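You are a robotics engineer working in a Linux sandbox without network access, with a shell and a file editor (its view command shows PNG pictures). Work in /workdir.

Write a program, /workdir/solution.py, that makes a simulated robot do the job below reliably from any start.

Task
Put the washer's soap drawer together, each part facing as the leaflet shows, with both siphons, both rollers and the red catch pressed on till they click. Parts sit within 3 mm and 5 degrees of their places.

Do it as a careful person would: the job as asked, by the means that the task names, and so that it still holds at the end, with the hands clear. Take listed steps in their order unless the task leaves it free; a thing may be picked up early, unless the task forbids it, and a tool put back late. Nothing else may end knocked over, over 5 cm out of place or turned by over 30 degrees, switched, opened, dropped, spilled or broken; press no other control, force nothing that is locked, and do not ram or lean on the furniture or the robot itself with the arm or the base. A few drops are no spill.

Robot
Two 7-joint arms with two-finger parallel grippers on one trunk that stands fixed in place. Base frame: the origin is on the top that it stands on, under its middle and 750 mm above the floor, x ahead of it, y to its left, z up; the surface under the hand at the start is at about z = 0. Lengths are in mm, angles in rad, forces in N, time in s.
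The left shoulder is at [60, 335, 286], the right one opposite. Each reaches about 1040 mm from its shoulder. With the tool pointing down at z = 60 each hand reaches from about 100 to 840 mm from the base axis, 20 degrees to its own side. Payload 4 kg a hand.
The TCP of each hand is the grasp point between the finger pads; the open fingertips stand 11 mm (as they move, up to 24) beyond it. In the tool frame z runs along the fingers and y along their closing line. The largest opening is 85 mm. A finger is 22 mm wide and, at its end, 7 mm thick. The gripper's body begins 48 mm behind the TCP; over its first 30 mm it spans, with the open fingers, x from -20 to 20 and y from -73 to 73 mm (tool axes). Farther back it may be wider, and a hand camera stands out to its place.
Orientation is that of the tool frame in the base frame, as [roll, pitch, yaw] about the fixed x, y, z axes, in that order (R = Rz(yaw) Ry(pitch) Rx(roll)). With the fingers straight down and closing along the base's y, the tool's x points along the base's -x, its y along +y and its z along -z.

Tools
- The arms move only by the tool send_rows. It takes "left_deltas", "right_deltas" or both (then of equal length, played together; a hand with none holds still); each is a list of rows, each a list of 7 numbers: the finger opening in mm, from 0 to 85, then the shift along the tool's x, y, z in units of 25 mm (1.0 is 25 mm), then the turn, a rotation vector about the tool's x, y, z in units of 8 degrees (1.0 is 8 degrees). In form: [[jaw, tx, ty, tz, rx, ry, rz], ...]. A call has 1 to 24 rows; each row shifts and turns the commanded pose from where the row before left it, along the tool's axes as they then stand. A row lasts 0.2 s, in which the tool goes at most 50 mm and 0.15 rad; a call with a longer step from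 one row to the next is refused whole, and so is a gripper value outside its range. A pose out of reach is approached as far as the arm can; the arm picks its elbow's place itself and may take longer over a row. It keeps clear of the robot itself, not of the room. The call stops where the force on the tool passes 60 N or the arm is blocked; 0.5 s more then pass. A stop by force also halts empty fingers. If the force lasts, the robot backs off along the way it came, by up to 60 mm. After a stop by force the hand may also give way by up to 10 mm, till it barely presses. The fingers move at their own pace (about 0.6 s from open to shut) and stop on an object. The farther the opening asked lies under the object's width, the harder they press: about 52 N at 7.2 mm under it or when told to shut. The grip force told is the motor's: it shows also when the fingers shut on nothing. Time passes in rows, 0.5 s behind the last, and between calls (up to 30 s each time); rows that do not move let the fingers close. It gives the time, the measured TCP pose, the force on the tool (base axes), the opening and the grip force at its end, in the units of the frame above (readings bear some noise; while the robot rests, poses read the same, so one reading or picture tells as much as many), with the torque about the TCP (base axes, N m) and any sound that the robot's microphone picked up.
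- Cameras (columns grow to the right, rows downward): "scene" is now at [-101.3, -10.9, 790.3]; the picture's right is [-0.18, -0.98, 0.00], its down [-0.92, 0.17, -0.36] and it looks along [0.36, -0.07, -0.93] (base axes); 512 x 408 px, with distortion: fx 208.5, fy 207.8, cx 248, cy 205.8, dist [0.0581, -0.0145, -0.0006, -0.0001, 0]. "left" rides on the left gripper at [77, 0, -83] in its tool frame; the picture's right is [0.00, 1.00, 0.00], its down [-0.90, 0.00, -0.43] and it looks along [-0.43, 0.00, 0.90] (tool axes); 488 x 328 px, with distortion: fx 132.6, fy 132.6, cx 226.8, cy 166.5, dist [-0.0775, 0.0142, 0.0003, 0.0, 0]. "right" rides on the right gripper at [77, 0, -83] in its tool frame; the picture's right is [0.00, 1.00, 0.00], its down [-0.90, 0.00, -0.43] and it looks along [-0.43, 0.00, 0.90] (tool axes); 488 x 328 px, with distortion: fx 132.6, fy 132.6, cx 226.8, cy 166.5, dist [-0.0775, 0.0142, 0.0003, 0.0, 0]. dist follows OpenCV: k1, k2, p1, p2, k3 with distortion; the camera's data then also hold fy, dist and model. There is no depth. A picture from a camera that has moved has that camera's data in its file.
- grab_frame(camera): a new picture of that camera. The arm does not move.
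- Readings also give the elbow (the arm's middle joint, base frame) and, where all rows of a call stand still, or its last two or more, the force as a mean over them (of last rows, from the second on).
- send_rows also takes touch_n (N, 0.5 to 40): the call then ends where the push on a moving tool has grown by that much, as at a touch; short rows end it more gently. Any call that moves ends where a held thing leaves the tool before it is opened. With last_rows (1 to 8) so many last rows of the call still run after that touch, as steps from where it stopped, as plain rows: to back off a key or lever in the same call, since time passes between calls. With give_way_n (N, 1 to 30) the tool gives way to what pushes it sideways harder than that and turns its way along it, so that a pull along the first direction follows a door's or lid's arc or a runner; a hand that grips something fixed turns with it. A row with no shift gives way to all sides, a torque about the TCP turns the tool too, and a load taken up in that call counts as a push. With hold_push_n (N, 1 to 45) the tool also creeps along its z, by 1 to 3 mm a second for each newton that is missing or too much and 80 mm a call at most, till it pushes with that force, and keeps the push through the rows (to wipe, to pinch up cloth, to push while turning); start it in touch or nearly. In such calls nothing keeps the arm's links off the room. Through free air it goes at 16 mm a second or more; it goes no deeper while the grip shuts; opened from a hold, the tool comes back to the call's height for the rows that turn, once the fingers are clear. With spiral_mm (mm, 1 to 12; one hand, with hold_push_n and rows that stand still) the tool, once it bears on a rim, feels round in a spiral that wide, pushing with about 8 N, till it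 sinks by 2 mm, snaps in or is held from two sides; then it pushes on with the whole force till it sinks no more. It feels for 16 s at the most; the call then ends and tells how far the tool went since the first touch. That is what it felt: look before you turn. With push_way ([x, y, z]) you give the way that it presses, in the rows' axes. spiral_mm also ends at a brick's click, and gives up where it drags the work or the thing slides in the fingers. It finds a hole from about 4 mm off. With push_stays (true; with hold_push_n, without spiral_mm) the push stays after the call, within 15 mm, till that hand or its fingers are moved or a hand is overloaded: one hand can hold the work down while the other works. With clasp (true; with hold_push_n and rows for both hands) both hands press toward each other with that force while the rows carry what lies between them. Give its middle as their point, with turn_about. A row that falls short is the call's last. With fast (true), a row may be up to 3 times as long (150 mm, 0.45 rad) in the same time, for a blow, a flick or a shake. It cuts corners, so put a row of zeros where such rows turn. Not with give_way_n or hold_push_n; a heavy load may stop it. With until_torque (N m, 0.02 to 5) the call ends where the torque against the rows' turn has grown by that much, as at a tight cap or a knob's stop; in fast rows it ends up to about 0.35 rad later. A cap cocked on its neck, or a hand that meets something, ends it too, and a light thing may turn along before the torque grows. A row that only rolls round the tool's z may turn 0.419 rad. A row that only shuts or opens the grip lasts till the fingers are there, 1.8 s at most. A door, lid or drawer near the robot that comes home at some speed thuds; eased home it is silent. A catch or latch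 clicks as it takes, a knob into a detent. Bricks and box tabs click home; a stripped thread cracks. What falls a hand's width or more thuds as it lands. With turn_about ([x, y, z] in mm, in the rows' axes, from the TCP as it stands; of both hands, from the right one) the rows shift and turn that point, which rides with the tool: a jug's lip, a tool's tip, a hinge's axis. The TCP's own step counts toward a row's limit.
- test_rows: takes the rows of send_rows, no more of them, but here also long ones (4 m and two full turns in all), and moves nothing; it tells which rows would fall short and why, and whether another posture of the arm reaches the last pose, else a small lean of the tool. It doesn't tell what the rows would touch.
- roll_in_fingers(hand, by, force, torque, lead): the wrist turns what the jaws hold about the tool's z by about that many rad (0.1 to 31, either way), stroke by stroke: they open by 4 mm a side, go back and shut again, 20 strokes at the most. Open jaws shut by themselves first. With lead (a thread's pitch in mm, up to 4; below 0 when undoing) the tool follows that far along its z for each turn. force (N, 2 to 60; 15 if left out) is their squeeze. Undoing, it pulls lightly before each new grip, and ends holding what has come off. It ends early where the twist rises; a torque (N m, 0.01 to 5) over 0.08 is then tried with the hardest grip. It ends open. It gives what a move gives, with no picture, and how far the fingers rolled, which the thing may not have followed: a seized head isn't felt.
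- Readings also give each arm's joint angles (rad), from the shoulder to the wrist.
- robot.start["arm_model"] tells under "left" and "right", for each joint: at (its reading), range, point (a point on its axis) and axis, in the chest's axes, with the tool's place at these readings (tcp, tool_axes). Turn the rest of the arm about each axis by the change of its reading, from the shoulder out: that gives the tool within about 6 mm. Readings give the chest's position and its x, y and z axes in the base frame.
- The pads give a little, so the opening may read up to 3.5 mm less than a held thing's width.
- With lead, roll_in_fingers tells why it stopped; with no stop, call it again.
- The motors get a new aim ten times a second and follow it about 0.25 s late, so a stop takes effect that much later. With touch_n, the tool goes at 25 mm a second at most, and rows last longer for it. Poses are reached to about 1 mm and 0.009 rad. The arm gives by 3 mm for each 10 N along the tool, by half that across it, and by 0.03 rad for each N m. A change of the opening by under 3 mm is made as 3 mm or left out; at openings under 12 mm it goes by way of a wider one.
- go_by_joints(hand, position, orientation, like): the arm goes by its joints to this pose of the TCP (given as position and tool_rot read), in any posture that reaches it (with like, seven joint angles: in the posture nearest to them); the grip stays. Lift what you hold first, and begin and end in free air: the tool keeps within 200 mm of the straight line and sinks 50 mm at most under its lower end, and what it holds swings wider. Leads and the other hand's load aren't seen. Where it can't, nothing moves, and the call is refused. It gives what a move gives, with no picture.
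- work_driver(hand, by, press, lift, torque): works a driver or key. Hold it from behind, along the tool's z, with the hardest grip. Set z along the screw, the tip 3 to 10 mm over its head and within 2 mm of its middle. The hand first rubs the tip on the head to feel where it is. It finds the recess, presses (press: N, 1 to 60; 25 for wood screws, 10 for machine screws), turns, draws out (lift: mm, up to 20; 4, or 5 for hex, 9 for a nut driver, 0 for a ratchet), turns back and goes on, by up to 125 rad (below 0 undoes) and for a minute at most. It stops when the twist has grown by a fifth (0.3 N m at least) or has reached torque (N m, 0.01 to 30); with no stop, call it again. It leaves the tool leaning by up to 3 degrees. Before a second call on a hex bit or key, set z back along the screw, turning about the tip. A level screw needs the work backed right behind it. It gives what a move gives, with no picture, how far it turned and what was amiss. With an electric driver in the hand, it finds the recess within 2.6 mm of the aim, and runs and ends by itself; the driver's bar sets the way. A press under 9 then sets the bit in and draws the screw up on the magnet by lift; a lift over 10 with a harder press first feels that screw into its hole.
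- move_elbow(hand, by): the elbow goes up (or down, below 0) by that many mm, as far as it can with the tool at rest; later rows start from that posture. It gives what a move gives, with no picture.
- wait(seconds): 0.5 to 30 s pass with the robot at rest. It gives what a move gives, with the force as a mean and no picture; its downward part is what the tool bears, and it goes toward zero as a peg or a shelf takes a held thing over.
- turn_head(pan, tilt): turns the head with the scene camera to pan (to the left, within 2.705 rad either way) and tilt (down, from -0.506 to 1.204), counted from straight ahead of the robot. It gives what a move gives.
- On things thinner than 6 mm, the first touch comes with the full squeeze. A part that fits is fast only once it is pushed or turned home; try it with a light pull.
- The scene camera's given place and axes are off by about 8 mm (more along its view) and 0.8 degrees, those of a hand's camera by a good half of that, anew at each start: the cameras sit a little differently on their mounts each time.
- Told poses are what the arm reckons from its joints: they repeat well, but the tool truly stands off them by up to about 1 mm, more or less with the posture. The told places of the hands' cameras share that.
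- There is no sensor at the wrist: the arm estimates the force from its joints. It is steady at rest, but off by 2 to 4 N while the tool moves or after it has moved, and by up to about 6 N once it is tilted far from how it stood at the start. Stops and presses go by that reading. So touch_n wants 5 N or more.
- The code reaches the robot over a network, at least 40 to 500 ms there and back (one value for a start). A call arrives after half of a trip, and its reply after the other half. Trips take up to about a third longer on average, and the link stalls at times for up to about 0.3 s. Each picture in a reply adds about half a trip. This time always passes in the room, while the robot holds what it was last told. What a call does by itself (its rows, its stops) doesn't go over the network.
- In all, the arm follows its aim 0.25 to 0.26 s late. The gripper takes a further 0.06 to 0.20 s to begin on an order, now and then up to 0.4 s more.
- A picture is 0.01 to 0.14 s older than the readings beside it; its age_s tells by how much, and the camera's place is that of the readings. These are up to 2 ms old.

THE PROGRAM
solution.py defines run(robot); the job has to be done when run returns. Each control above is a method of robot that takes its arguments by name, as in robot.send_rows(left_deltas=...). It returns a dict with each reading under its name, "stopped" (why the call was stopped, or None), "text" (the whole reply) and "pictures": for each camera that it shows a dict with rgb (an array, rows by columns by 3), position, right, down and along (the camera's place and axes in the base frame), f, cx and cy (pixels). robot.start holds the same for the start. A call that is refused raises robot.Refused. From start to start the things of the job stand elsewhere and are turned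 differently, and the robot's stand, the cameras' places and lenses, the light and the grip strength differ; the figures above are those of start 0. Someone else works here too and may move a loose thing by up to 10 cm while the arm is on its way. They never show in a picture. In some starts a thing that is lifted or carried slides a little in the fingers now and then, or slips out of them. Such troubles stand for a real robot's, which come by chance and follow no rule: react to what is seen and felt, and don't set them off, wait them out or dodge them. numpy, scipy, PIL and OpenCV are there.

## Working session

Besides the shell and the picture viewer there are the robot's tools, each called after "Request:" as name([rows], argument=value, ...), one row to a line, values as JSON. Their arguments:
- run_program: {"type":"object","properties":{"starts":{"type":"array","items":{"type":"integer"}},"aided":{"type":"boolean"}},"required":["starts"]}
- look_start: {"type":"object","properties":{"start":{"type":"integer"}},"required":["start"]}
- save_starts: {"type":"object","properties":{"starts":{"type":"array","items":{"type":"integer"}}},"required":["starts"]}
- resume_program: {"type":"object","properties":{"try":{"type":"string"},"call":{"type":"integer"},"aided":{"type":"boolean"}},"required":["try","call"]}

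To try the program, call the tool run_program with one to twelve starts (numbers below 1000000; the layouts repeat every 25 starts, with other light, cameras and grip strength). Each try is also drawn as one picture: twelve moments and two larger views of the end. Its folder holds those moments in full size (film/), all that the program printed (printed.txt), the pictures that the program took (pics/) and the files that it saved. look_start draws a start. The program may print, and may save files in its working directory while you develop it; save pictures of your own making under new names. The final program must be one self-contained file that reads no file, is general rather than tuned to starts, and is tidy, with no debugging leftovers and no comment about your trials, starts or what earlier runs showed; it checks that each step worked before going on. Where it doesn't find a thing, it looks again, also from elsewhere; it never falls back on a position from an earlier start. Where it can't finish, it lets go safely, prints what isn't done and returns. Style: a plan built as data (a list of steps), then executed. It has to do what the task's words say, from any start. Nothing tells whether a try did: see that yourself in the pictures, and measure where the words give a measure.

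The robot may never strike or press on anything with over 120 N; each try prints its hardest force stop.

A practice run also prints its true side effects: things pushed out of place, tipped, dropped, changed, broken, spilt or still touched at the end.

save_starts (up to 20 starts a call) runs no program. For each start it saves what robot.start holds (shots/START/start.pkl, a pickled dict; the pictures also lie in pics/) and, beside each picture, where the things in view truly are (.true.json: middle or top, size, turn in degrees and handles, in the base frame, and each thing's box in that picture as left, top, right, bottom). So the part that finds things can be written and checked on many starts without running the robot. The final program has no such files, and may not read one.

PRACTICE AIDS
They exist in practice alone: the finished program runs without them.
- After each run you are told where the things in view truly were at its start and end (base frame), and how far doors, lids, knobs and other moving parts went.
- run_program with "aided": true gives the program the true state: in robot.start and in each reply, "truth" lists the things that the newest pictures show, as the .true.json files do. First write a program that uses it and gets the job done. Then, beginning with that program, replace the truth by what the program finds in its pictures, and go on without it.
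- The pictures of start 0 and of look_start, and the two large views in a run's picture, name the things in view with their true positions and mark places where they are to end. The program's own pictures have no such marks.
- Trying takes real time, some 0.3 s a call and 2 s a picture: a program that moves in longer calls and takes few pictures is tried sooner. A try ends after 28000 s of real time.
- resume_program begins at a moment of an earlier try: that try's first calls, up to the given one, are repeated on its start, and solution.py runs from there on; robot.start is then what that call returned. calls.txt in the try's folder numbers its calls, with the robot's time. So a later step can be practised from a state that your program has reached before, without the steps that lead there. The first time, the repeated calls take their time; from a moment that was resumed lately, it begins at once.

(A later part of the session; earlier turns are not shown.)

```bash
cd /workdir && cat s_arm.py s_bench.py
```

```text
# ---------------------------------------------------------------- one arm

LINK_BALLS = 8


class Trouble(Exception):
    """Something didn't go as planned."""


class Arm:
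    """One arm's readings, moves and camera."""

    def __init__(self, robot, name, readings):
        self.robot, self.name, self.readings = robot, name, readings
        chest = frame(readings["chest position"], np.array(readings["chest axes"]).T)
        self.chain = Chain(readings["arm_model"][name], chest)
        self.shoulder = self.chain.forward(np.zeros(7))[1][0, 1]
        self.lens = Lens()
        self.aim, self.jaw = self.tool, 85.0
        self.sounds = []
        self.load = self.hold = self.grasp = None

    def read(self, key):
        return np.array(self.readings[f"{self.name}_{key}"], float)

    @property
    def tool(self):
        return frame(self.read("position"), Rotation.from_euler("xyz", self.read("tool_rot")).as_matrix())

    @property
    def joints(self):
        return self.read("joint angles")

    @property
    def opening(self):
        return float(self.read("width"))

    def call(self, control, **arguments):
        reply = control(**arguments)
        self.readings.update(reply)
        self.sounds += [line for line in reply["text"].splitlines() if line.startswith("heard")]
        return reply

    def send(self, rows, **options):
        reply = self.call(self.robot.send_rows, **{f"{self.name}_deltas": rows}, **options)
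        if reply["stopped"] or "hold_push_n" in options:
            self.aim = self.tool
        return reply

    def still(self, count=1):
        return [[self.jaw, 0, 0, 0, 0, 0, 0]] * count

    def grip(self, opening):
        self.jaw = float(opening)
        return self.send(self.still())

    def glide(self, goal, pace=30.0, **options):
        """Moves the tool in a straight line, by at most `pace` mm a row; tells whether it was stopped."""
        off = apart(self.aim, self.tool)
        step = apart(self.aim @ nudge(off * (0.5 if np.linalg.norm(off[:3]) < 3 else 1)), goal)
        count = int(max(1, np.ceil(np.linalg.norm(step[:3]) / pace), np.ceil(np.linalg.norm(step[3:]) / 6)))
        turn = Rotation.from_rotvec(np.outer(np.arange(count), step[3:] / count), degrees=True)
        rows = [[self.jaw, *map(float, shift / 25), *map(float, step[3:] / count / 8)]
                for shift in turn.inv().apply(step[:3] / count)]
        self.aim = goal
        if any(self.send(rows[first:first + 24], **options)["stopped"] for first in range(0, count, 24)):
            return True
        if np.abs(apart(self.tool, goal)).max() > 7:
            self.aim = self.tool
            raise Trouble(f"the {self.name} arm fell short")
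        return False

    def settle(self, goal, within=0.45):
        """Goes to a pose nearby, and trims it by the readings."""
        for _ in range(3):
            miss = apart(self.tool, goal)
            if np.abs(miss[:3]).max() < within and np.abs(miss[3:]).max() < 0.7 * within:
                break
            self.glide(goal)

    def bear_down(self, force, **options):
        """Pushes straight down with that force for a moment, and then relaxes where it has got to."""
        self.send(self.still(8), hold_push_n=float(force), push_way=(-self.tool[2, :3]).tolist(), **options)
        with contextlib.suppress(self.robot.Refused):
            self.go(self.tool, self.joints)

    def go(self, goal, joints):
        reply = self.call(self.robot.go_by_joints, hand=self.name, position=goal[:3, 3].tolist(),
                          orientation=Rotation.from_matrix(goal[:3, :3]).as_euler("xyz").tolist(), like=joints.tolist())
        self.aim = self.tool
        return reply

    def swing(self, joints):
        """Goes to a posture joint by joint, in halves where the robot won't do it in one."""
        try:
            reply = self.go(self.chain.forward(joints)[0][0], joints)
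        except self.robot.Refused as refusal:
            if np.abs(joints - self.joints).max() < 0.5:
                raise Trouble(f"the {self.name} arm can't get there ({refusal})") from None
            self.swing((self.joints + joints) / 2)
            self.swing(joints)
        else:
            if reply["stopped"]:
                raise Trouble(reply["stopped"])

    def held(self):
        """The shape and pose of what the hand holds, as a list."""
        return [(self.load.shape, self.tool @ inv(self.grasp))] if self.load else []

    def balls(self, joints, opening=None):
        """Centres (for each posture) and radii of balls that enclose the arm's links, then its hand and its load."""
        tools, corners, _ = self.chain.forward(joints)
        share = np.array([0.25, 0.5, 0.75, 1])[:, None]
        centres = [corners[:, None, a] * (1 - share) + corners[:, None, b] * share for a, b in ((1, 3), (3, 5))]
        half = (self.opening if opening is None else opening) / 2
        pairs = [(0, half + 2, 11, 13), (0, half + 12, -22, 22), (0, 41 + half / 4, -62, 25), (73, 25, -93, 38)]
        hand = [(x, side * y, z, radius) for side in (1, -1) for x, y, z, radius in pairs]
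        hand += [(0, 0, z, 46) for z in (-110, -175, -240, -310)]
        if self.load:
            points = carry(inv(self.grasp), self.load.shape.points)
            hand += [(*point, 6) for point in points[::max(1, len(points) // 30)]]
        hand = np.array(hand)
        centres.append(hand[:, :3] @ tools[:, :3, :3].transpose(0, 2, 1) + tools[:, None, :3, 3])
        return np.concatenate(centres, 1), np.r_[np.full(LINK_BALLS, 52), hand[:, 3]]


# ---------------------------------------------------------------- keeping clear

def clearance(shape, pose, others):
    """The least distance between a shape and others, up to 30 mm."""
    least = min(30.0, carry(pose, shape.points)[:, 2].min())
    for other, place in others:
        step = inv(place) @ pose
        for a, b, into in ((shape, other, step), (other, shape, inv(step))):
            points = carry(into, a.points)
            near = ((points > b.points.min(0) - least) & (points < b.points.max(0) + least)).all(1)
            least = min(least, b.gap(points[near]).min(initial=least))
            if least <= 0:
                return least
    return least


def hand_clearance(tool, opening, others):
    return min(clearance(hand_shape(round(opening)), tool, others), clearance(CAMERA_HOUSING, tool, others))


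# ---------------------------------------------------------------- the bench: what stands where, and ways between

CARRY_HEIGHT = 185
TILTS = (0, 10, -10, 20, -20, 30, -30)
DETOUR, HOPELESS = 9, 99


class Bench:
    """The arms and the things on the table, with the means to move among them."""

    def __init__(self, robot):
        readings = dict(robot.start)
        self.arms = [Arm(robot, name, readings) for name in HANDS]
        self.body = Thing("drawer body", "grey", BODY, BODIES)
        self.leaflet = Thing("leaflet", "paper", LEAFLET, LEAFLETS)
        self.trays = [Thing("tray", "tray", TRAY, TRAYS) for _ in range(2)]
        self.parts = {step: Thing(step.name, step.colour, step.shape, step.kind) for step in PLAN}
        self.seated = []

    def other(self, arm):
        return self.arms[arm is self.arms[0]]

    def seat(self, step):
        return self.body.pose @ frame(step.seat)

    def note(self, thing, pose):
        """Notes where a thing is; seated parts go with the body."""
        thing.pose = pose
        for step in self.seated if thing is self.body else ():
            self.parts[step].pose = None if pose is None else self.seat(step)

    def lose(self, thing):
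        if thing.pose is not None:
            thing.last = thing.pose[:3, 3] * (1, 1, 0)
        self.note(thing, None)

    def standing(self, *left_out):
        """Shapes and poses of the known things that no hand holds."""
        left_out = [*left_out, *(arm.load for arm in self.arms)]
        things = [self.body, self.leaflet, *self.trays, *self.parts.values()]
        return [(thing.shape, thing.pose) for thing in things if thing.pose is not None and thing not in left_out]

    def room(self, arm, joints, rival=None, things=True, opening=None):
        """For each posture, how far the arm keeps from the room, the things and the rival arm's balls."""
        centres, radii = arm.balls(joints, opening)
        gaps = [centres[..., 2], TRUNK.gap(centres), ARM_BASES.gap(centres) + 999 * (np.arange(len(radii)) < LINK_BALLS)]
        if self.leaflet.pose is not None:
            foot = self.leaflet.pose @ inv(LEAFLET_LEAN)
            gaps += [WALL_BEHIND_LEAFLET - carry(inv(foot), centres)[..., 1],
                     LEAFLET.gap(carry(inv(self.leaflet.pose), centres))]
        if things:
            gaps += [shape.gap(carry(inv(pose), centres)) for shape, pose in self.standing(self.leaflet)]
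        else:
            gaps = gaps[1:]
        if rival is not None:
            gaps.append((np.linalg.norm(centres[..., None, :] - rival[0], axis=-1) - rival[1]).min(-1) - 15)
        return np.nan_to_num((np.min(gaps, 0) - radii).min(1), nan=-999)

    def strain(self, arm, tools, opening=None):
        """Postures for tool poses, and how awkward each is for the arm."""
        joints = arm.chain.inverse(tools)
        slack = np.min([arm.chain.slack(joints), np.abs(joints[:, 5]) - 0.15, joints[:, 3] - 0.35], 0)
        room = self.room(arm, joints, things=False, opening=opening)
        cost = (np.maximum(0, 0.3 - slack) / 0.15) ** 2 + (np.maximum(0, 50 - room) / 18) ** 2
        return joints, np.where((slack > 0.04) & (room > 3), cost, HOPELESS)

    def shaft_strain(self, arm, tools, opening):
        """How awkward it is to go straight down from the carrying height to each tool pose."""
        low, cost = self.strain(arm, tools, opening)
        high, high_cost = self.strain(arm, np.array([overhead(tool) for tool in tools]), opening)
        return np.where(np.abs(high - low).max(1) < 1.0, np.maximum(cost, high_cost), HOPELESS)

    def route(self, arm, goal, rival):
        """Postures that lead clear of everything to the goal posture, or None."""
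        start = arm.joints
        margin = min(15, self.room(arm, [start, goal], rival).min() - 3)

        def clear(*postures):
            legs = [np.linspace(a, b, 3 + int(np.abs(b - a).max() * 12)) for a, b in zip(postures, postures[1:])]
            return self.room(arm, np.concatenate(legs), rival).min() >= margin

        if clear(start, goal):
            return [goal]
        for reach, height in ((300, 260), (220, 340), (170, 420)):
            tucked = [tucked_posture(arm, joints[0], reach, height, joints[6]) for joints in (start, goal)]
            for way in ([(tucked[0] + tucked[1]) / 2], tucked[:1], tucked[1:], tucked):
                if clear(start, *way, goal):
                    return [*way, goal]
        return None

    def make_way(self, arm, postures):
        """Parks the other arm, if it is in the way of this arm's postures."""
        idle = self.other(arm)
        centres, radii = arm.balls(postures)
        swept = centres.reshape(-1, 3), np.tile(radii, len(centres))
        if rival_gap(idle, idle.joints, swept)[0] > 45:
            return
        outward = np.sign(idle.shoulder[1] * idle.chain.axes[0, 2])
        berths = np.array([tucked_posture(idle, outward * np.radians(angle), 200, 340, roll)
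                           for angle in range(-15, 136, 15) for roll in (idle.joints[6], 0)])
        merit = np.minimum(self.room(idle, berths, swept), 70) - 2 * np.abs(berths - idle.joints).max(1)
        for berth in berths[np.argsort(-merit)[:6]]:
            way = self.route(idle, berth, balls_now(arm))
            if way:
                for joints in way:
                    idle.swing(joints)
                return
        raise Trouble(f"the {idle.name} arm can't make way")

    def travel(self, arm, tool, then=()):
        """Brings the tool to a pose in free air; `then` are poses that it will go on to."""
        postures = arm.chain.inverse([tool, *then])
        if np.isnan(postures[0]).any():
            raise Trouble(f"out of the {arm.name} arm's reach")
        way = self.route(arm, postures[0], None)
        if way:
            corners = [arm.joints, *way]
            swept = [np.linspace(a, b, 6) for a, b in zip(corners, corners[1:])]
            self.make_way(arm, np.concatenate([*swept, postures[~np.isnan(postures).any(1)]]))
            way = self.route(arm, postures[0], balls_now(self.other(arm)))
        if not way:
            raise Trouble(f"no clear way for the {arm.name} arm")
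        for joints in way:
            arm.swing(joints)

    def best_stance(self, arm, kind, pose, grasp, width, others):
        """The cheapest tool pose that holds a part at `pose` with this grasp: (cost, tool pose)."""
        tools = np.array([pose @ turned("z", turn) @ grasp for turn in kind.alike])
        costs = self.shaft_strain(arm, tools, width + 8)
        best = HOPELESS, None
        for k in np.argsort(costs):
            if costs[k] >= best[0]:
                break
            gap = min(hand_clearance(tools[k], opening, others) for opening in (width, width + 9))
            cost = costs[k] + max(0, 6 - gap) ** 2 / 12 + HOPELESS * (gap < 0.7)
            if cost < best[0]:
                best = cost, tools[k]
        return best

    def stances(self, part, kind, pose):
        """For each arm and grasp that suits the part at this pose: (cost, tool pose)."""
        others, found = self.standing(part), {}
        for arm, hold, tilt in itertools.product(self.arms, kind.holds, TILTS):
            cost, tool = self.best_stance(arm, kind, pose, hold.grasp(tilt), hold.width, others)
            if cost < HOPELESS:
                found[arm, hold, tilt] = cost + hold.cost / 2 + (tilt / 14) ** 2, tool
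        return found

    def free_spots(self, part):
        """Upright poses on the bare table, between the robot and the things, where the part has room."""
        corners = [carry(pose, shape.points) for shape, pose in self.standing(part)]
        corners = np.concatenate([*corners, ARM_BASES.points])
        hull = cv2.convexHull(corners[corners[:, 2] < 10, :2].astype(np.float32))
        outline = part.shape.points[::max(1, len(part.shape.points) // 40)]
        spots = np.array([flat(x, y, 0, yaw) for x in range(100, 600, 35) for y in range(-600, 600, 35)
                          for yaw in range(0, 360, 30) if cv2.pointPolygonTest(hull, (x, y), True) > 40])
        for shape, pose in [*self.standing(part), (TRUNK, frame()), (ARM_BASES, frame())]:
            local = inv(pose) @ spots
            points = outline @ local[:, :3, :3].transpose(0, 2, 1) + local[:, None, :3, 3]
            beyond = np.maximum(shape.points.min(0) - points, points - shape.points.max(0))
            spots = spots[(shape.gap(points) if shape is ARM_BASES else beyond[..., :2].max(-1)).min(1) > 22]
        return spots

    def best_carry(self, step):
        """How to take a part: the arm, its hold, its tool's pose, and where to set it down first (None: nowhere)."""
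        part, kind = self.parts[step], step.kind
        taking, putting = self.stances(part, kind, part.pose), self.stances(part, kind, self.seat(step))
        ways = [(taking[key][0] + putting[key][0], key, None) for key in taking if key in putting]
        if min((way[0] for way in ways), default=HOPELESS) > DETOUR and taking and putting:
            ways += self.detours(part, kind, taking, putting)
        if not ways:
            raise Trouble(f"no hand can bring the {part.name} to its seat")
        _, key, spot = min(ways, key=lambda way: way[0])
        return key[0], key[1], taking[key][1], spot

    def detours(self, part, kind, taking, putting):
        """Ways that change the grasp on a free spot of the table: (cost, first grasp, spot)."""
        spots, others = self.free_spots(part), self.standing(part)
        legs = []
        for stances in (taking, putting):
            keys = sorted(stances, key=lambda key: stances[key][0])[:4]
            costs = np.array([stances[arm, hold, tilt][0] + self.shaft_strain(arm, spots @ hold.grasp(tilt), hold.width + 8)
                              for arm, hold, tilt in keys])
            legs.append((costs.min(0), [keys[k] for k in costs.argmin(0)]))
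        totals = legs[0][0] + legs[1][0]
        for k in np.argsort(totals)[:60]:
            if totals[k] < HOPELESS and all(hand_clearance(spots[k] @ hold.grasp(tilt), hold.width + 14, others) > 1.5
                                            for _, hold, tilt in (keys[k] for _, keys in legs)):
                return [(DETOUR + totals[k], legs[0][1][k], spots[k])]
        return []


def overhead(tool):
    return raised(tool, max(0, CARRY_HEIGHT - tool[2, 3]))


def balls_now(arm):
    centres, radii = arm.balls(arm.joints)
    return centres[0], radii


def rival_gap(arm, joints, rival):
    centres, radii = arm.balls(joints)
    return (np.linalg.norm(centres[:, :, None] - rival[0], axis=-1) - rival[1] - radii[:, None]).min((1, 2))


def tucked_posture(arm, swing, reach, height, roll):
    """The posture with the tool pointing down near its own shoulder, for given first and last joints."""
    joints = arm.chain.inverse(flat(arm.shoulder[0] + reach, arm.shoulder[1], height, 180) @ POINTING_DOWN)[0]
    joints[[0, 6]] = swing, roll
    return joints
```

```bash
cd /workdir && cat s_find.py s_job.py
```

```text
# ---------------------------------------------------------------- finding things

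SIDES = ((-120, 200, 0), (0, 200, 0), (120, 200, 0))
CALIBRATION_SIDES = ((-120, 200, 0), (-40, 150, 50), (40, 220, -70), (120, 150, 0))
SWEEP = [np.array([x, y, 0.0]) for x, y in ((330, 0), (330, 300), (330, -300), (330, -560), (330, 540),
                                            (560, 330), (560, -400))]


class Missing(Exception):
    """A thing can't be found anywhere on the table."""


def look(bench, arm, picture=None):
    """The view of a hand's camera from where it is."""
    picture = picture or arm.robot.grab_frame(camera=arm.name)["pictures"][arm.name]
    own, other = list(zip(*balls_now(arm))), list(zip(*balls_now(bench.other(arm))))
    limbs = [(centre, radius + 8) for centre, radius in own[:LINK_BALLS] + other]
    return View(picture, arm.lens, arm.tool, arm.opening, limbs)


def camera_poses(arm, target, turn, height, aside):
    """Tool poses, the best first, that show the target from one side; turn 0 looks away from the shoulder."""
    outward = np.degrees(np.arctan2(*(target - arm.shoulder)[1::-1]))
    return np.array([flat(*target[:2], height + more, outward + 180 + turn + extra) @ POINTING_DOWN
                     @ frame((0.25 * (height + more + 60) - 77, -aside, 0))
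                     for more in (0, 70) for extra in (0, 20, -20, 45, -45)])


def look_round(bench, target, sides=SIDES, arm=None):
    """Views of a place from several sides, each given as (turn, height, shift aside)."""
    def costs(arm):
        return [bench.strain(arm, tools)[1] + np.arange(len(tools)) / 2
                for tools in (camera_poses(arm, target, *side) for side in sides)]

    arm = arm or min(bench.arms, key=lambda arm: np.min(costs(arm), 1).sum() + 30 * bool(arm.load)
                     + np.linalg.norm(target - arm.shoulder) / 100)
    views = []
    for side, cost in zip(sides, costs(arm)):
        if cost.min() < HOPELESS:
            with contextlib.suppress(Trouble):
                bench.travel(arm, camera_poses(arm, target, *side)[cost.argmin()])
                views.append(look(bench, arm))
    return views


def in_front(bench, thing):
    """What may hide the thing from a camera."""
    return [*bench.standing(thing, *bench.trays), *(held for arm in bench.arms if arm.load is not thing for held in arm.held())]


def maps_for(bench, thing, views):
    """Each view with its evidence for the thing, blank on what is known to be something else."""
    others = [other for other in in_front(bench, thing) if other[0] is not BODY or thing.colour in ("grey", "slate", "paper")]
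    if thing.kind is TRAYS:
        others += [(tray.shape, tray.pose) for tray in bench.trays if tray is not thing and tray.pose is not None]
    return [(view, *view.evidence(thing.colour, others)) for view in views]


def levelled(thing, pose):
    """The nearest pose in which the thing can rest."""
    kind, middle = thing.kind, frame(carry(pose, thing.shape.middle))
    if kind.lean < 1:
        up = max((pose[:3, :3] @ rest[2, :3] for rest in kind.rests), key=lambda up: up[2])
        pose = middle @ frame(turn=Rotation.align_vectors(UP, up)[0].as_matrix()) @ inv(middle) @ pose
    foot = carry(pose, thing.shape.points)[:, 2].min()
    return raised(pose, np.clip(foot, *kind.heights) - foot)


def refine(bench, thing, pose, views, windows):
    """Fits a resting thing to the pictures, from a pose near its own."""
    kind = thing.kind
    spread = np.array([20, 20, 0.05 + np.ptp(kind.heights) / 2, kind.lean, kind.lean, 20])
    if not all(view.lens.mount.any() for view in views):
        spread = np.maximum(spread, MOUNT_SPREAD)
    middle = frame(carry(pose, thing.shape.middle))
    pose, support = fit(thing.shape, pose, views, spread, windows, in_front(bench, thing), middle)
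    return levelled(thing, pose), support


def convincing(thing, pose, support, maps):
    """Whether a fitted pose is borne out well enough; large things go by their edges alone."""
    colour, lined, shown = (share[0] for share in agreement(thing.shape, pose[None], maps))
    if thing.kind in (BODIES, LEAFLETS):
        exact = thing.kind is BODIES and all(view.lens.mount.any() for view, *_ in maps)
        return support > (0.65 if exact else 0.35) and lined > 0.25 * shown > 0.03
    return support > 0.45 and colour > 0.3 * shown > 0.03


def locate(bench, thing, views):
    """Searches the views for a thing, and notes its pose if they show it."""
    kind, shape = thing.kind, thing.shape
    maps, ground = maps_for(bench, thing, views), TABLE
    if bench.leaflet.pose is not None and thing is not bench.leaflet:
        x, y, _ = carry(LEAFLET_LEAN @ inv(bench.leaflet.pose), ground).T
        ground = ground[y < np.where(np.abs(x) < 210, 0, WALL_BEHIND_LEAFLET)]
    poses = list(search(shape, maps, kind.rests, kind.heights, ground, kind.yaws))
    if len(kind.alike) == 1 and kind.yaws == (0, 360):
        middles = [frame(carry(pose, shape.middle)) for pose in poses[:2]]
        poses += [middle @ turned("z", 180) @ inv(middle) @ pose for middle, pose in zip(middles, poses)]
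    fits = [refine(bench, thing, pose, views, WIDE[1:]) for pose in poses]
    merits = merit(shape, np.array([pose for pose, _ in fits]), maps) + [support for _, support in fits]
    pose, support = fits[merits.argmax()]
    if convincing(thing, pose, support, maps):
        bench.note(thing, pose)


def confirm(bench, thing, views, windows=WIDE):
    """Refines a thing's pose from views that show it; loses it if it isn't there. Tells whether it still is."""
    pose, support = refine(bench, thing, thing.pose, views, windows)
    if convincing(thing, pose, support, maps_for(bench, thing, views)):
        bench.note(thing, pose)
    else:
        bench.lose(thing)
    return thing.pose is not None


def take_stock(bench, views):
    """Checks the loose things that the views should show, and searches for those that aren't known."""
    loose = [part for step, part in bench.parts.items() if step not in bench.seated]
    loose = [part for part in loose if all(arm.load is not part for arm in bench.arms)]
    things = [bench.body, *bench.trays, *sorted(loose, key=lambda part: -part.shape.radius)]
    for thing in things:
        if thing.pose is not None:
            points = carry(thing.pose, thing.shape.points)
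            near = [view for view in views if np.linalg.norm(points.mean(0) - view.pose[:3, 3]) < 420]
            if sum(view.shows(points, in_front(bench, thing)).mean() for view in near) > 1.2:
                confirm(bench, thing, views)
    for thing in things:
        if thing.pose is None:
            locate(bench, thing, views)


def seek(bench, thing):
    """Looks for a thing where it last was, and then all over the table."""
    places = SWEEP if thing.last is None else [thing.last, *sorted(SWEEP, key=lambda place: np.linalg.norm(place - thing.last))]
    for place in places:
        if thing.pose is not None:
            return
        views = look_round(bench, place)
        if views:
            take_stock(bench, views)
    if thing.pose is None:
        raise Missing(f"the {thing.name} is nowhere to be seen")


def calibrate(bench, arm):
    """Learns how a hand's camera sits and sees, from views of the drawer body; gives those views."""
    for _ in range(3):
        seek(bench, bench.body)
        views = look_round(bench, bench.body.pose[:3, 3], CALIBRATION_SIDES, arm)
        if len(views) > 1:
            pose, support = fit(BODY, bench.body.pose, views, STANDING, (8, 8, 6) + WIDE[1:], calibrate=True)
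            if support > 0.75:
                bench.note(bench.body, levelled(bench.body, pose))
                arm.lens.learn_table(views, bench.standing())
                return views
        arm.lens.mount = np.zeros(6)
        bench.lose(bench.body)
    raise Trouble(f"the {arm.name} camera doesn't make out the drawer body")


def survey(bench, start):
    """Gets to know the table and the cameras."""
    views = [look(bench, arm, start["pictures"].get(arm.name)) for arm in bench.arms]
    for arm, view in zip(bench.arms, views):
        arm.lens.learn_table([view], [])
    for thing in (bench.body, bench.leaflet):
        locate(bench, thing, views)
    if bench.body.pose is None or bench.leaflet.pose is None:
        for arm in bench.arms:
            views += look_round(bench, np.array([230, arm.shoulder[1] / 3, 0]), ((0, 310, 0),), arm)
        for thing in (bench.body, bench.leaflet):
            locate(bench, thing, views)
    views += [view for arm in bench.arms for view in calibrate(bench, arm)]
    for thing in (bench.leaflet, *bench.trays):
        locate(bench, thing, views)
    close = [view for tray in bench.trays if tray.pose is not None for view in look_round(bench, tray.pose[:3, 3])]
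    take_stock(bench, close + views[-8::2])


# ---------------------------------------------------------------- handling the parts

LOOK_HEIGHT = 135
ATTEMPTS = 8


def backed(tool, distance):
    """The tool's pose drawn upward, square to its closing line."""
    return frame(distance * unit(UP - tool[2, 1] * tool[:3, 1])) @ tool


def rise(arm):
    """Draws the hand out of whatever it is in, and up to the carrying height."""
    if arm.tool[2, 3] < CARRY_HEIGHT - 10:
        arm.glide(backed(arm.tool, 20), 8)
        arm.glide(overhead(arm.tool))


def check_load(bench, arm):
    """Makes sure that the part is still between the fingers."""
    if not -2.6 < arm.opening - arm.hold.width < 1.3:
        part, width = arm.load, arm.hold.width
        part.pose, arm.load = arm.tool @ inv(arm.grasp), None
        bench.lose(part)
        arm.grip(width + 9)
        raise Trouble(f"the {part.name} isn't in the fingers")


def check_grasp(bench, arm, view):
    """Sees how the part sits in the fingers: they leave it free to slide and to swing between the pads."""
    part, (_, pose) = arm.load, *arm.held()
    pivot = frame(carry(pose, np.array(arm.hold.pinch)), arm.tool[:3, :3])
    pose, support = fit(part.shape, pose, [view], np.array([0.5, 0.01, 3, 0.01, 2, 0.01]), WIDE[3:], [], pivot)
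    return pose, support


def take(bench, step):
    """Picks a part up; gives the arm, and the spot where it has to be set down for another grasp, if any."""
    part = bench.parts[step]
    arm, hold, tool, spot = bench.best_carry(step)
    grasp, planned = inv(part.pose) @ tool, part.pose
    above = raised(tool, max(LOOK_HEIGHT - tool[2, 3], hold.depth + 25))
    asides = np.array([frame(shift * unit(np.cross(UP, np.cross(tool[:3, 1], UP)))) @ above for shift in (75, -75, 40, -40)])
    bench.travel(arm, asides[(bench.strain(arm, asides)[1] + (0, 0, 4, 4)).argmin()], [above, tool])
    views = [look(bench, arm)]
    arm.jaw = min(85, hold.width + 14)
    arm.glide(above)
    views.append(look(bench, arm))
    if not confirm(bench, part, views):
        raise Trouble(f"the {part.name} has moved")
    if np.abs(apart(planned, part.pose)[[0, 1, 2, 3, 4]]).max() > 9:
        raise Trouble(f"the {part.name} lies otherwise than it seemed")
    arm.jaw = hold.width + 9
    if arm.glide(backed(part.pose @ grasp, hold.depth + 6), touch_n=10):
        raise Trouble(f"something is in the way above the {part.name}")
    if not confirm(bench, part, [views[0], look(bench, arm)], NARROW):
        raise Trouble(f"the {part.name} has moved")
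    tool = part.pose @ grasp
    if arm.glide(tool, 10, touch_n=8) and np.linalg.norm(apart(arm.tool, tool)[:3]) > 2.5:
        bench.lose(part)
        raise Trouble(f"the fingers don't get round the {part.name}")
    arm.settle(tool, 0.7)
    arm.grip(0)
    arm.load, arm.hold, arm.grasp = part, hold, grasp @ nudge(apart(tool, arm.tool) * (1, 0, 1, 0, 1, 0))
    check_load(bench, arm)
    rise(arm)
    check_load(bench, arm)
    return arm, spot


def let_go(arm, pose):
    """Opens the fingers round a part that now rests at the pose."""
    arm.grip(arm.hold.width + 9)
    arm.load.pose, arm.load = pose, None


def set_down(bench, arm, spot):
    tool = spot @ arm.grasp
    bench.travel(arm, overhead(tool), [tool])
    check_load(bench, arm)
    arm.glide(raised(tool, 15), touch_n=10)
    arm.glide(raised(tool, -4), 5, touch_n=6)
    let_go(arm, spot)
    rise(arm)


def insert(bench, step, arm):
    """Brings the held part down into its seat, and lets go only once it is there."""
    kind = step.kind
    _, tool = bench.best_stance(arm, kind, bench.seat(step), arm.grasp, arm.hold.width, bench.standing())
    if tool is None:
        raise Trouble(f"the {arm.name} hand can't bring the {step.name} to its seat", "regrasp")
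    in_body = inv(bench.body.pose) @ tool @ inv(arm.grasp)

    def seated(height=0.0):
        return raised(bench.body.pose @ in_body @ arm.grasp, height)

    def height():
        return arm.tool[2, 3] - seated()[2, 3]

    bench.travel(arm, overhead(tool), [tool])
    for windows, goal in ((WIDE, kind.entry + 8), (NARROW, kind.entry + 3)):
        check_load(bench, arm)
        view = look(bench, arm)
        if not confirm(bench, bench.body, [view], windows):
            raise Trouble("the drawer body has moved")
        check_grasp(bench, arm, view)
        if arm.glide(seated(goal), touch_n=10):
            raise Trouble(f"something is in the way of the {step.name}")
    arm.settle(seated(kind.entry + 3))
    arm.sounds.clear()
    arm.glide(seated(-3), 5, touch_n=7)
    if height() > 2.8:
        arm.bear_down(10, spiral_mm=2.5)
    check_load(bench, arm)
    if height() > 2.8:
        raise Trouble(f"the {step.name} doesn't go in")
    if kind.clicks:
        arm.bear_down(min(40, 0.8 * arm.read("grip_force")))
    let_go(arm, bench.seat(step))
    bench.seated.append(step)
    arm.glide(raised(arm.tool, 30), 10)
    if kind.clicks and not arm.sounds:
        press(bench, step, arm)
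    rise(arm)


def press(bench, step, arm):
    """Presses a part home with the shut fingertips."""
    top = carry(bench.seat(step), step.shape.points[:, 2].max() * UP)
    edge = np.array([11 * np.clip(-arm.tool[2, 0] / 0.08, -1, 1), 0, tip_reach(0)])
    tool = frame(top - arm.tool[:3, :3] @ edge, arm.tool[:3, :3])
    arm.grip(0)
    arm.glide(raised(tool, 6))
    arm.glide(raised(tool, -3), 5, touch_n=7)
    arm.bear_down(45)
    arm.glide(raised(arm.tool, 30), 10)


def carry_out(bench, step):
    """Gets one part into its seat, starting afresh from where things stand whenever something goes wrong."""
    part = bench.parts[step]
    for _ in range(ATTEMPTS):
        try:
            seek(bench, bench.body)
            arm, spot = next((arm for arm in bench.arms if arm.load), None), None
            if arm is None:
                seek(bench, part)
                arm, spot = take(bench, step)
            if spot is None:
                insert(bench, step, arm)
                return True
            set_down(bench, arm, spot)
        except Trouble as trouble:
            print(f"{step.name}: {trouble.args[0]}")
            for arm in bench.arms:
                rise(arm)
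            if step in bench.seated:
                return True
    for arm in bench.arms:
        if arm.load:
            set_down(bench, arm, bench.free_spots(arm.load)[0])
    return False


def run(robot):
    bench = Bench(robot)
    survey(bench, robot.start)
    undone = [step.name for step in PLAN if not carry_out(bench, step)]
    print("not done: " + ", ".join(undone) if undone else "done")
```

```bash
cd /workdir && cat dbg.py ov.py sm.py dev.py mk.sh; ls runs | tr '\n' ' '
```

```text
import pickle, time, traceback
np.set_printoptions(suppress=True, precision=2, linewidth=200)
OFF={'soap drawer body':(0,4,30),'release catch':(0,-8,15),'drawer front panel':(0,-10.5,37),'glide roller':(0,0,7),'siphon':(0,0,20),'cover':(0,0,10),'gate':(0,0,37.5)}
NM={'left roller':'glide roller','right roller':'glide roller','front panel':'drawer front panel','drawer body':'soap drawer body','leaflet':'soap drawer leaflet'}
def tp(t):
    if 'leaflet' in t['name']: return flat(*t['centre'][:2],0,t['yaw'])@frame((0,-96.5,0))@LEAFLET_LEAN
    o=[v for k,v in OFF.items() if k in t['name']]
    o=o[0] if o else (0,0,t['centre'][2])
    return flat(*t['centre'],t['yaw'])@frame(-np.array(o,float))
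def P(p): return np.r_[p[:3,3],yaw_of(p),lean_of(p)].round(1)
G=dict(n=0,calls=0,truth={},t=0,bench=None,ids=[]); LOG=open('log.txt','w')
def log(*a): print(f"[{G['t']:.0f} c{G['calls']}]",*a,file=LOG,flush=True)
_print=print
def print(*a,**k):
    _print(*a,**k)
    if 'file' not in k: log('PRINT',*a)
def watch(r,arm=None):
    for t in r.get('truth') or []:
        if 'tilt' not in t or 'centre' not in t: continue
        n=t['name']; c=np.array(t['centre'])
        if n=='glide roller':
            two=[u for u in r['truth'] if u['name']==n]
            if len(two)==2: n+=str([id(u) for u in two].index(id(t)))
            else:
                ks=[k for k in G['truth'] if k.startswith(n)]
                n=min(ks,key=lambda k:np.linalg.norm(G['truth'][k]['centre']-c)) if ks else n+'0'
        old=G['truth'].get(n); G['truth'][n]=t
        held=[a for a in G['bench'].arms if a.load and NM.get(a.load.name,a.load.name)==t['name'] and np.linalg.norm(c-a.tool[:3,3])<90]
        if not held and old and 'roller' not in n and (np.abs(old['centre']-c).max()>7 or abs(old['tilt']-t['tilt'])>4) and not any(s.name==n or NM.get(s.name)==n for s in G['bench'].seated):
            log('  ~~MOVED',n,old['centre'],old['yaw'],old['tilt'],'->',t['centre'],t['yaw'],t['tilt'],t['foot_top_z'])
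def err(thing,pose):
    n=NM.get(thing.name,thing.name); ts=[t for k,t in G['truth'].items() if n in k]
    if not ts or pose is None: return ''
    t=min(ts,key=lambda t:np.linalg.norm(tp(t)[:3,3]-pose[:3,3])); e=apart(tp(t),pose)
    sym={1:360,2:180}.get(len(thing.kind.alike),1e-3); e[5]=(yaw_of(pose)-t['yaw']+sym/2)%sym-sym/2
    mid=np.linalg.norm(carry(pose,thing.shape.middle)-t['centre'])
    return f"err {e.round(1)} tilt {t['tilt']}"+(' <<<<' if thing.kind not in (LEAFLETS,) and (np.linalg.norm(e[:3])>5 if t['tilt']<2 else mid>6 and thing.kind not in(CATCHES,PANELS)) else '')
_look=look
def look(bench,arm,picture=None):
    G['bench']=bench; truth=arm.robot.start.get('truth')
    if picture is None:
        r=arm.robot.grab_frame(camera=arm.name); picture=r['pictures'][arm.name]; truth=r.get('truth'); G['calls']+=1
    watch({'truth':truth}); v=_look(bench,arm,picture); v.n=G['n']
    pickle.dump(dict(picture=picture,hand=arm.name,tool=arm.tool,opening=arm.opening,mount=arm.lens.mount.copy(),table=arm.lens.table,limbs=v.limbs,truth=truth,t=G['t'],load=arm.load and arm.load.name,grasp=arm.grasp,
        known={t.name+str(i):t.pose for i,t in enumerate([bench.body,bench.leaflet,*bench.trays,*bench.parts.values()])}),open(f"snap_{G['n']:03d}.pkl",'wb')); G['n']+=1
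    return v
_call=Arm.call
def call(self,control,**a):
    G['calls']+=1
    try: r=_call(self,control,**a)
    except Exception as e: log('  REFUSED',repr(e)[:200]); raise
    G['t']=r['time_s']
    ex=[l[:160] for l in r['text'].split('\n') if l and not l.startswith(('left_','right_','chest','head p','time','right joints','left joints','stops so'))]
    ex=[l.replace('the force on the tool changed by as much as was asked','TOUCH') for l in ex]
    opt={k:v for k,v in a.items() if 'deltas' not in k and k not in('hand','position','orientation','like','push_way')}
    log(f"   {self.name[0]}{'J' if 'like' in a else ''} {opt or ''} at {self.read('position')} F {self.read('contact_force')} w {self.opening} g {self.read('grip_force')} {ex or ''}")
    return r
Arm.call=call
_conv=convincing
def convincing(thing,pose,support,maps):
    ok=_conv(thing,pose,support,maps); c,l,s=(x[0] for x in agreement(thing.shape,pose[None],maps))
    who=traceback.extract_stack()[-2].name
    log(f"{who} {thing.name} {'ok' if ok else 'NO'} v{[m[0].n for m in maps][-3:]} sup {support:.2f} col {c/max(s,.01):.2f} lin {l/max(s,.01):.2f} shown {s:.2f} {P(pose)} {err(thing,pose)}")
    return ok
_cg=check_grasp
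def check_grasp(bench,arm,view):
    before=arm.grasp; r=_cg(bench,arm,view); pose,sup=r if r else (arm.held()[0][1],0)
    n=NM.get(arm.load.name,arm.load.name); ts=[t for k,t in G['truth'].items() if n in k]; tr=''
    pin=frame(carry(inv(before),np.array(arm.hold.pinch)))
    if ts:
        t=min(ts,key=lambda t:np.linalg.norm(t['centre']-arm.tool[:3,3])); o=[v for k,v in OFF.items() if k in t['name']][0]
        tr=f"true {(carry(inv(arm.tool),np.array(t['centre']))-carry(inv(before),np.array(o,float))).round(1)} tilt {t['tilt']}"
    log(f"grasp {arm.load.name} v{view.n} sup {sup:.2f} {(inv(pin)@inv(arm.tool)@pose@before@pin)[:3,3].round(1)} {apart(np.eye(4),inv(arm.tool)@pose@before)[4]:.1f} {tr}")
    return r
def wrap(name,after=None):
    f=globals()[name]
    def g(*a,**k):
        log('>>',name,*[x.name for x in a if hasattr(x,'name')]); r=f(*a,**k)
        if after: after(r,*a)
        return r
    globals()[name]=g
wrap('calibrate',lambda r,b,arm: log('calib',arm.name,len(r),arm.lens.mount,arm.lens.table,err(b.body,b.body.pose)))
wrap('take',lambda r,b,st: log('took',r[0].name,r[0].hold,'tilt',round(180-lean_of(r[0].grasp)),'detour',r[1] is not None))
for n_ in ('insert','set_down','press','look_round'): wrap(n_)
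_run=run
def run(robot):
    t0=time.time()
    try: _run(robot)
    except Exception: log(traceback.format_exc()); print(traceback.format_exc()[-700:])
    b=G['bench']; arm=b.arms[0]
    for a in b.arms: look(b,a)
    T=G['truth']
    if T:
        body=tp(T['soap drawer body']); bad=[]
        for st in PLAN:
            ts=[t for k,t in T.items() if NM.get(st.name,st.name) in k]
            es=[np.r_[apart(body@frame(st.seat),tp(t)),t['tilt']] for t in ts]; e=min(es,key=lambda e:np.linalg.norm(e[:3])); log('FINAL',st.name,e.round(1))
            if np.linalg.norm(e[:3])>2.9 or e[6]>4: bad.append(st.name)
        print('TRUTH BAD' if bad else 'TRUTH OK',bad)
    print(f"sim {G['t']:.0f}s real {time.time()-t0:.0f}s")
exec(''.join(open(f).read() for f in ('s_kin.py','s_shape.py','s_see.py','s_parts.py','s_arm.py','s_bench.py','s_find.py','s_job.py')))
import tools,glob,pickle,json,time
np.set_printoptions(suppress=True,precision=2,linewidth=170)
OFF={'soap drawer body':(0,4,30),'release catch':(0,-8,15),'drawer front panel':(0,-10.5,37),'glide roller':(0,0,7),'siphon':(0,0,20),'cover':(0,0,10),'gate':(0,0,37.5)}
NM={'left roller':'glide roller','right roller':'glide roller','front panel':'drawer front panel','drawer body':'soap drawer body','leaflet':'soap drawer leaflet'}
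def tp(t):
    if 'leaflet' in t['name']: return flat(*t['centre'][:2],0,t['yaw'])@frame((0,-96.5,0))@LEAFLET_LEAN
    o=[v for k,v in OFF.items() if k in t['name']]
    o=o[0] if o else (0,0,t['centre'][2])
    return flat(*t['centre'],t['yaw'])@frame(-np.array(o,float))
def P(p): return np.r_[p[:3,3],yaw_of(p),lean_of(p)]
def snap(run,i,mount=None,lens=None):
    d=pickle.load(open(f'runs/{run}/snap_{i:03d}.pkl','rb')); L=lens or Lens()
    if lens is None: L.mount=d['mount'] if mount is None else mount; L.table=d.get('table',L.table)
    v=View(d['picture'],L,d['tool'],d['opening'],d.get('limbs',[])); v.d=d; return v
def draw(v,items=(),s=2,crop=None,txt='',gain=1,raw=()):
    im=cv2.resize(np.clip(v.rgb[:,:,::-1]*gain,0,255).astype(np.uint8),None,fx=s,fy=s,interpolation=cv2.INTER_CUBIC)
    pts=[v.trace(sh,p)[1] for sh,p in items]
    for sh,p in raw:
        c=carry(inv(v.pose)@p,sh.points); pts.append(v.pixels(c[c[:,2]>15]))
    for q in pts:
        for x,y in (q+.5)*s-.5: cv2.circle(im,(int(round(x)),int(round(y))),0 if s<3 else 1,(0,255,0),-1)
    if crop: im=im[crop[1]*s:crop[3]*s,crop[0]*s:crop[2]*s].copy()
    cv2.putText(im,txt,(5,20),0,.6,(0,255,255),2); return im
def around(v,p,r=45):
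    x,y=v.project(np.asarray(p,float)); x=int(np.clip(x,r,488-r)); y=int(np.clip(y,r,328-r)); return (x-r,y-r,x+r,y+r)
"""sm.py RUN... : per insert one token line; plus all oddities"""
import sys,re,glob
for pat in sys.argv[1:]:
  for d in sorted(glob.glob(f'runs/{pat}*')):
    try: L=open(d+'/log.txt').read().split('\n')
    except FileNotFoundError: continue
    ins=[];odd=[];last=None
    for l in L:
        if '>> insert' in l: ins.append(''.join(w[0] for w in l.split('insert ')[1].split()[:2])+':')
        if 'spiral' in l and ins:
            m=re.search(r'touch: \[(.*?)\]',l); ins[-1]+='S('+(m.group(1).replace(' ','') if m else '')+')'
        if '>> press' in l: ins[-1]+='P'
        if 'heard' in l and ins: ins[-1]+='*' if 'snap' in l else '!'
        if ('PRINT' in l and 'sim ' not in l and 'PRINT done' not in l) or '~~' in l or ' NO ' in l or ('<<<<' in l and ' c0]' not in l) or 'REFUSED' in l or ('stopped' in l and 'TOUCH' not in l) or ('heard' in l and 'snap' not in l):
            k=re.sub(r'[-\d. ]+',' ',l)
            if k not in [o[0] for o in odd]: odd.append([k,l,1])
            else: [o for o in odd if o[0]==k][0][2]+=1
    print(d[5:],' '.join(ins))
    for k,l,n in odd[:12]: print('    ',re.sub(r'\s+',' ',l)[:215],f'x{n}' if n>1 else '')
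import json,pickle,numpy as np
def truths(s):
    T=[];seen=set()
    for c in ('scene','left','right'):
        try: d=json.load(open(f'shots/{s}/pics/000_{c}.true.json'))
        except FileNotFoundError: continue
        for t in d['things']:
            k=(t['name'],tuple(t.get('centre',[])))
            if k in seen or 'yaw' not in t: continue
            seen.add(k); T.append(t)
    return T
def start(s): return pickle.load(open(f'shots/{s}/start.pkl','rb'))
cat s_kin.py s_shape.py s_see.py s_parts.py s_arm.py s_bench.py s_find.py s_job.py dbg.py > solution.py
002_start1 004_start0 005_start20 006_start0 007_start1 008_start1 008_start24 009_start1 010_start16 011_start16 012_start16 013_start0 013_start1 013_start18 013_start3 013_start4 013_start5 013_start6 013_start8 014_start0 014_start13 014_start2 014_start21 015_start0 016_start0 017_start0 018_start0 018_start13 018_start2 018_start21 
```

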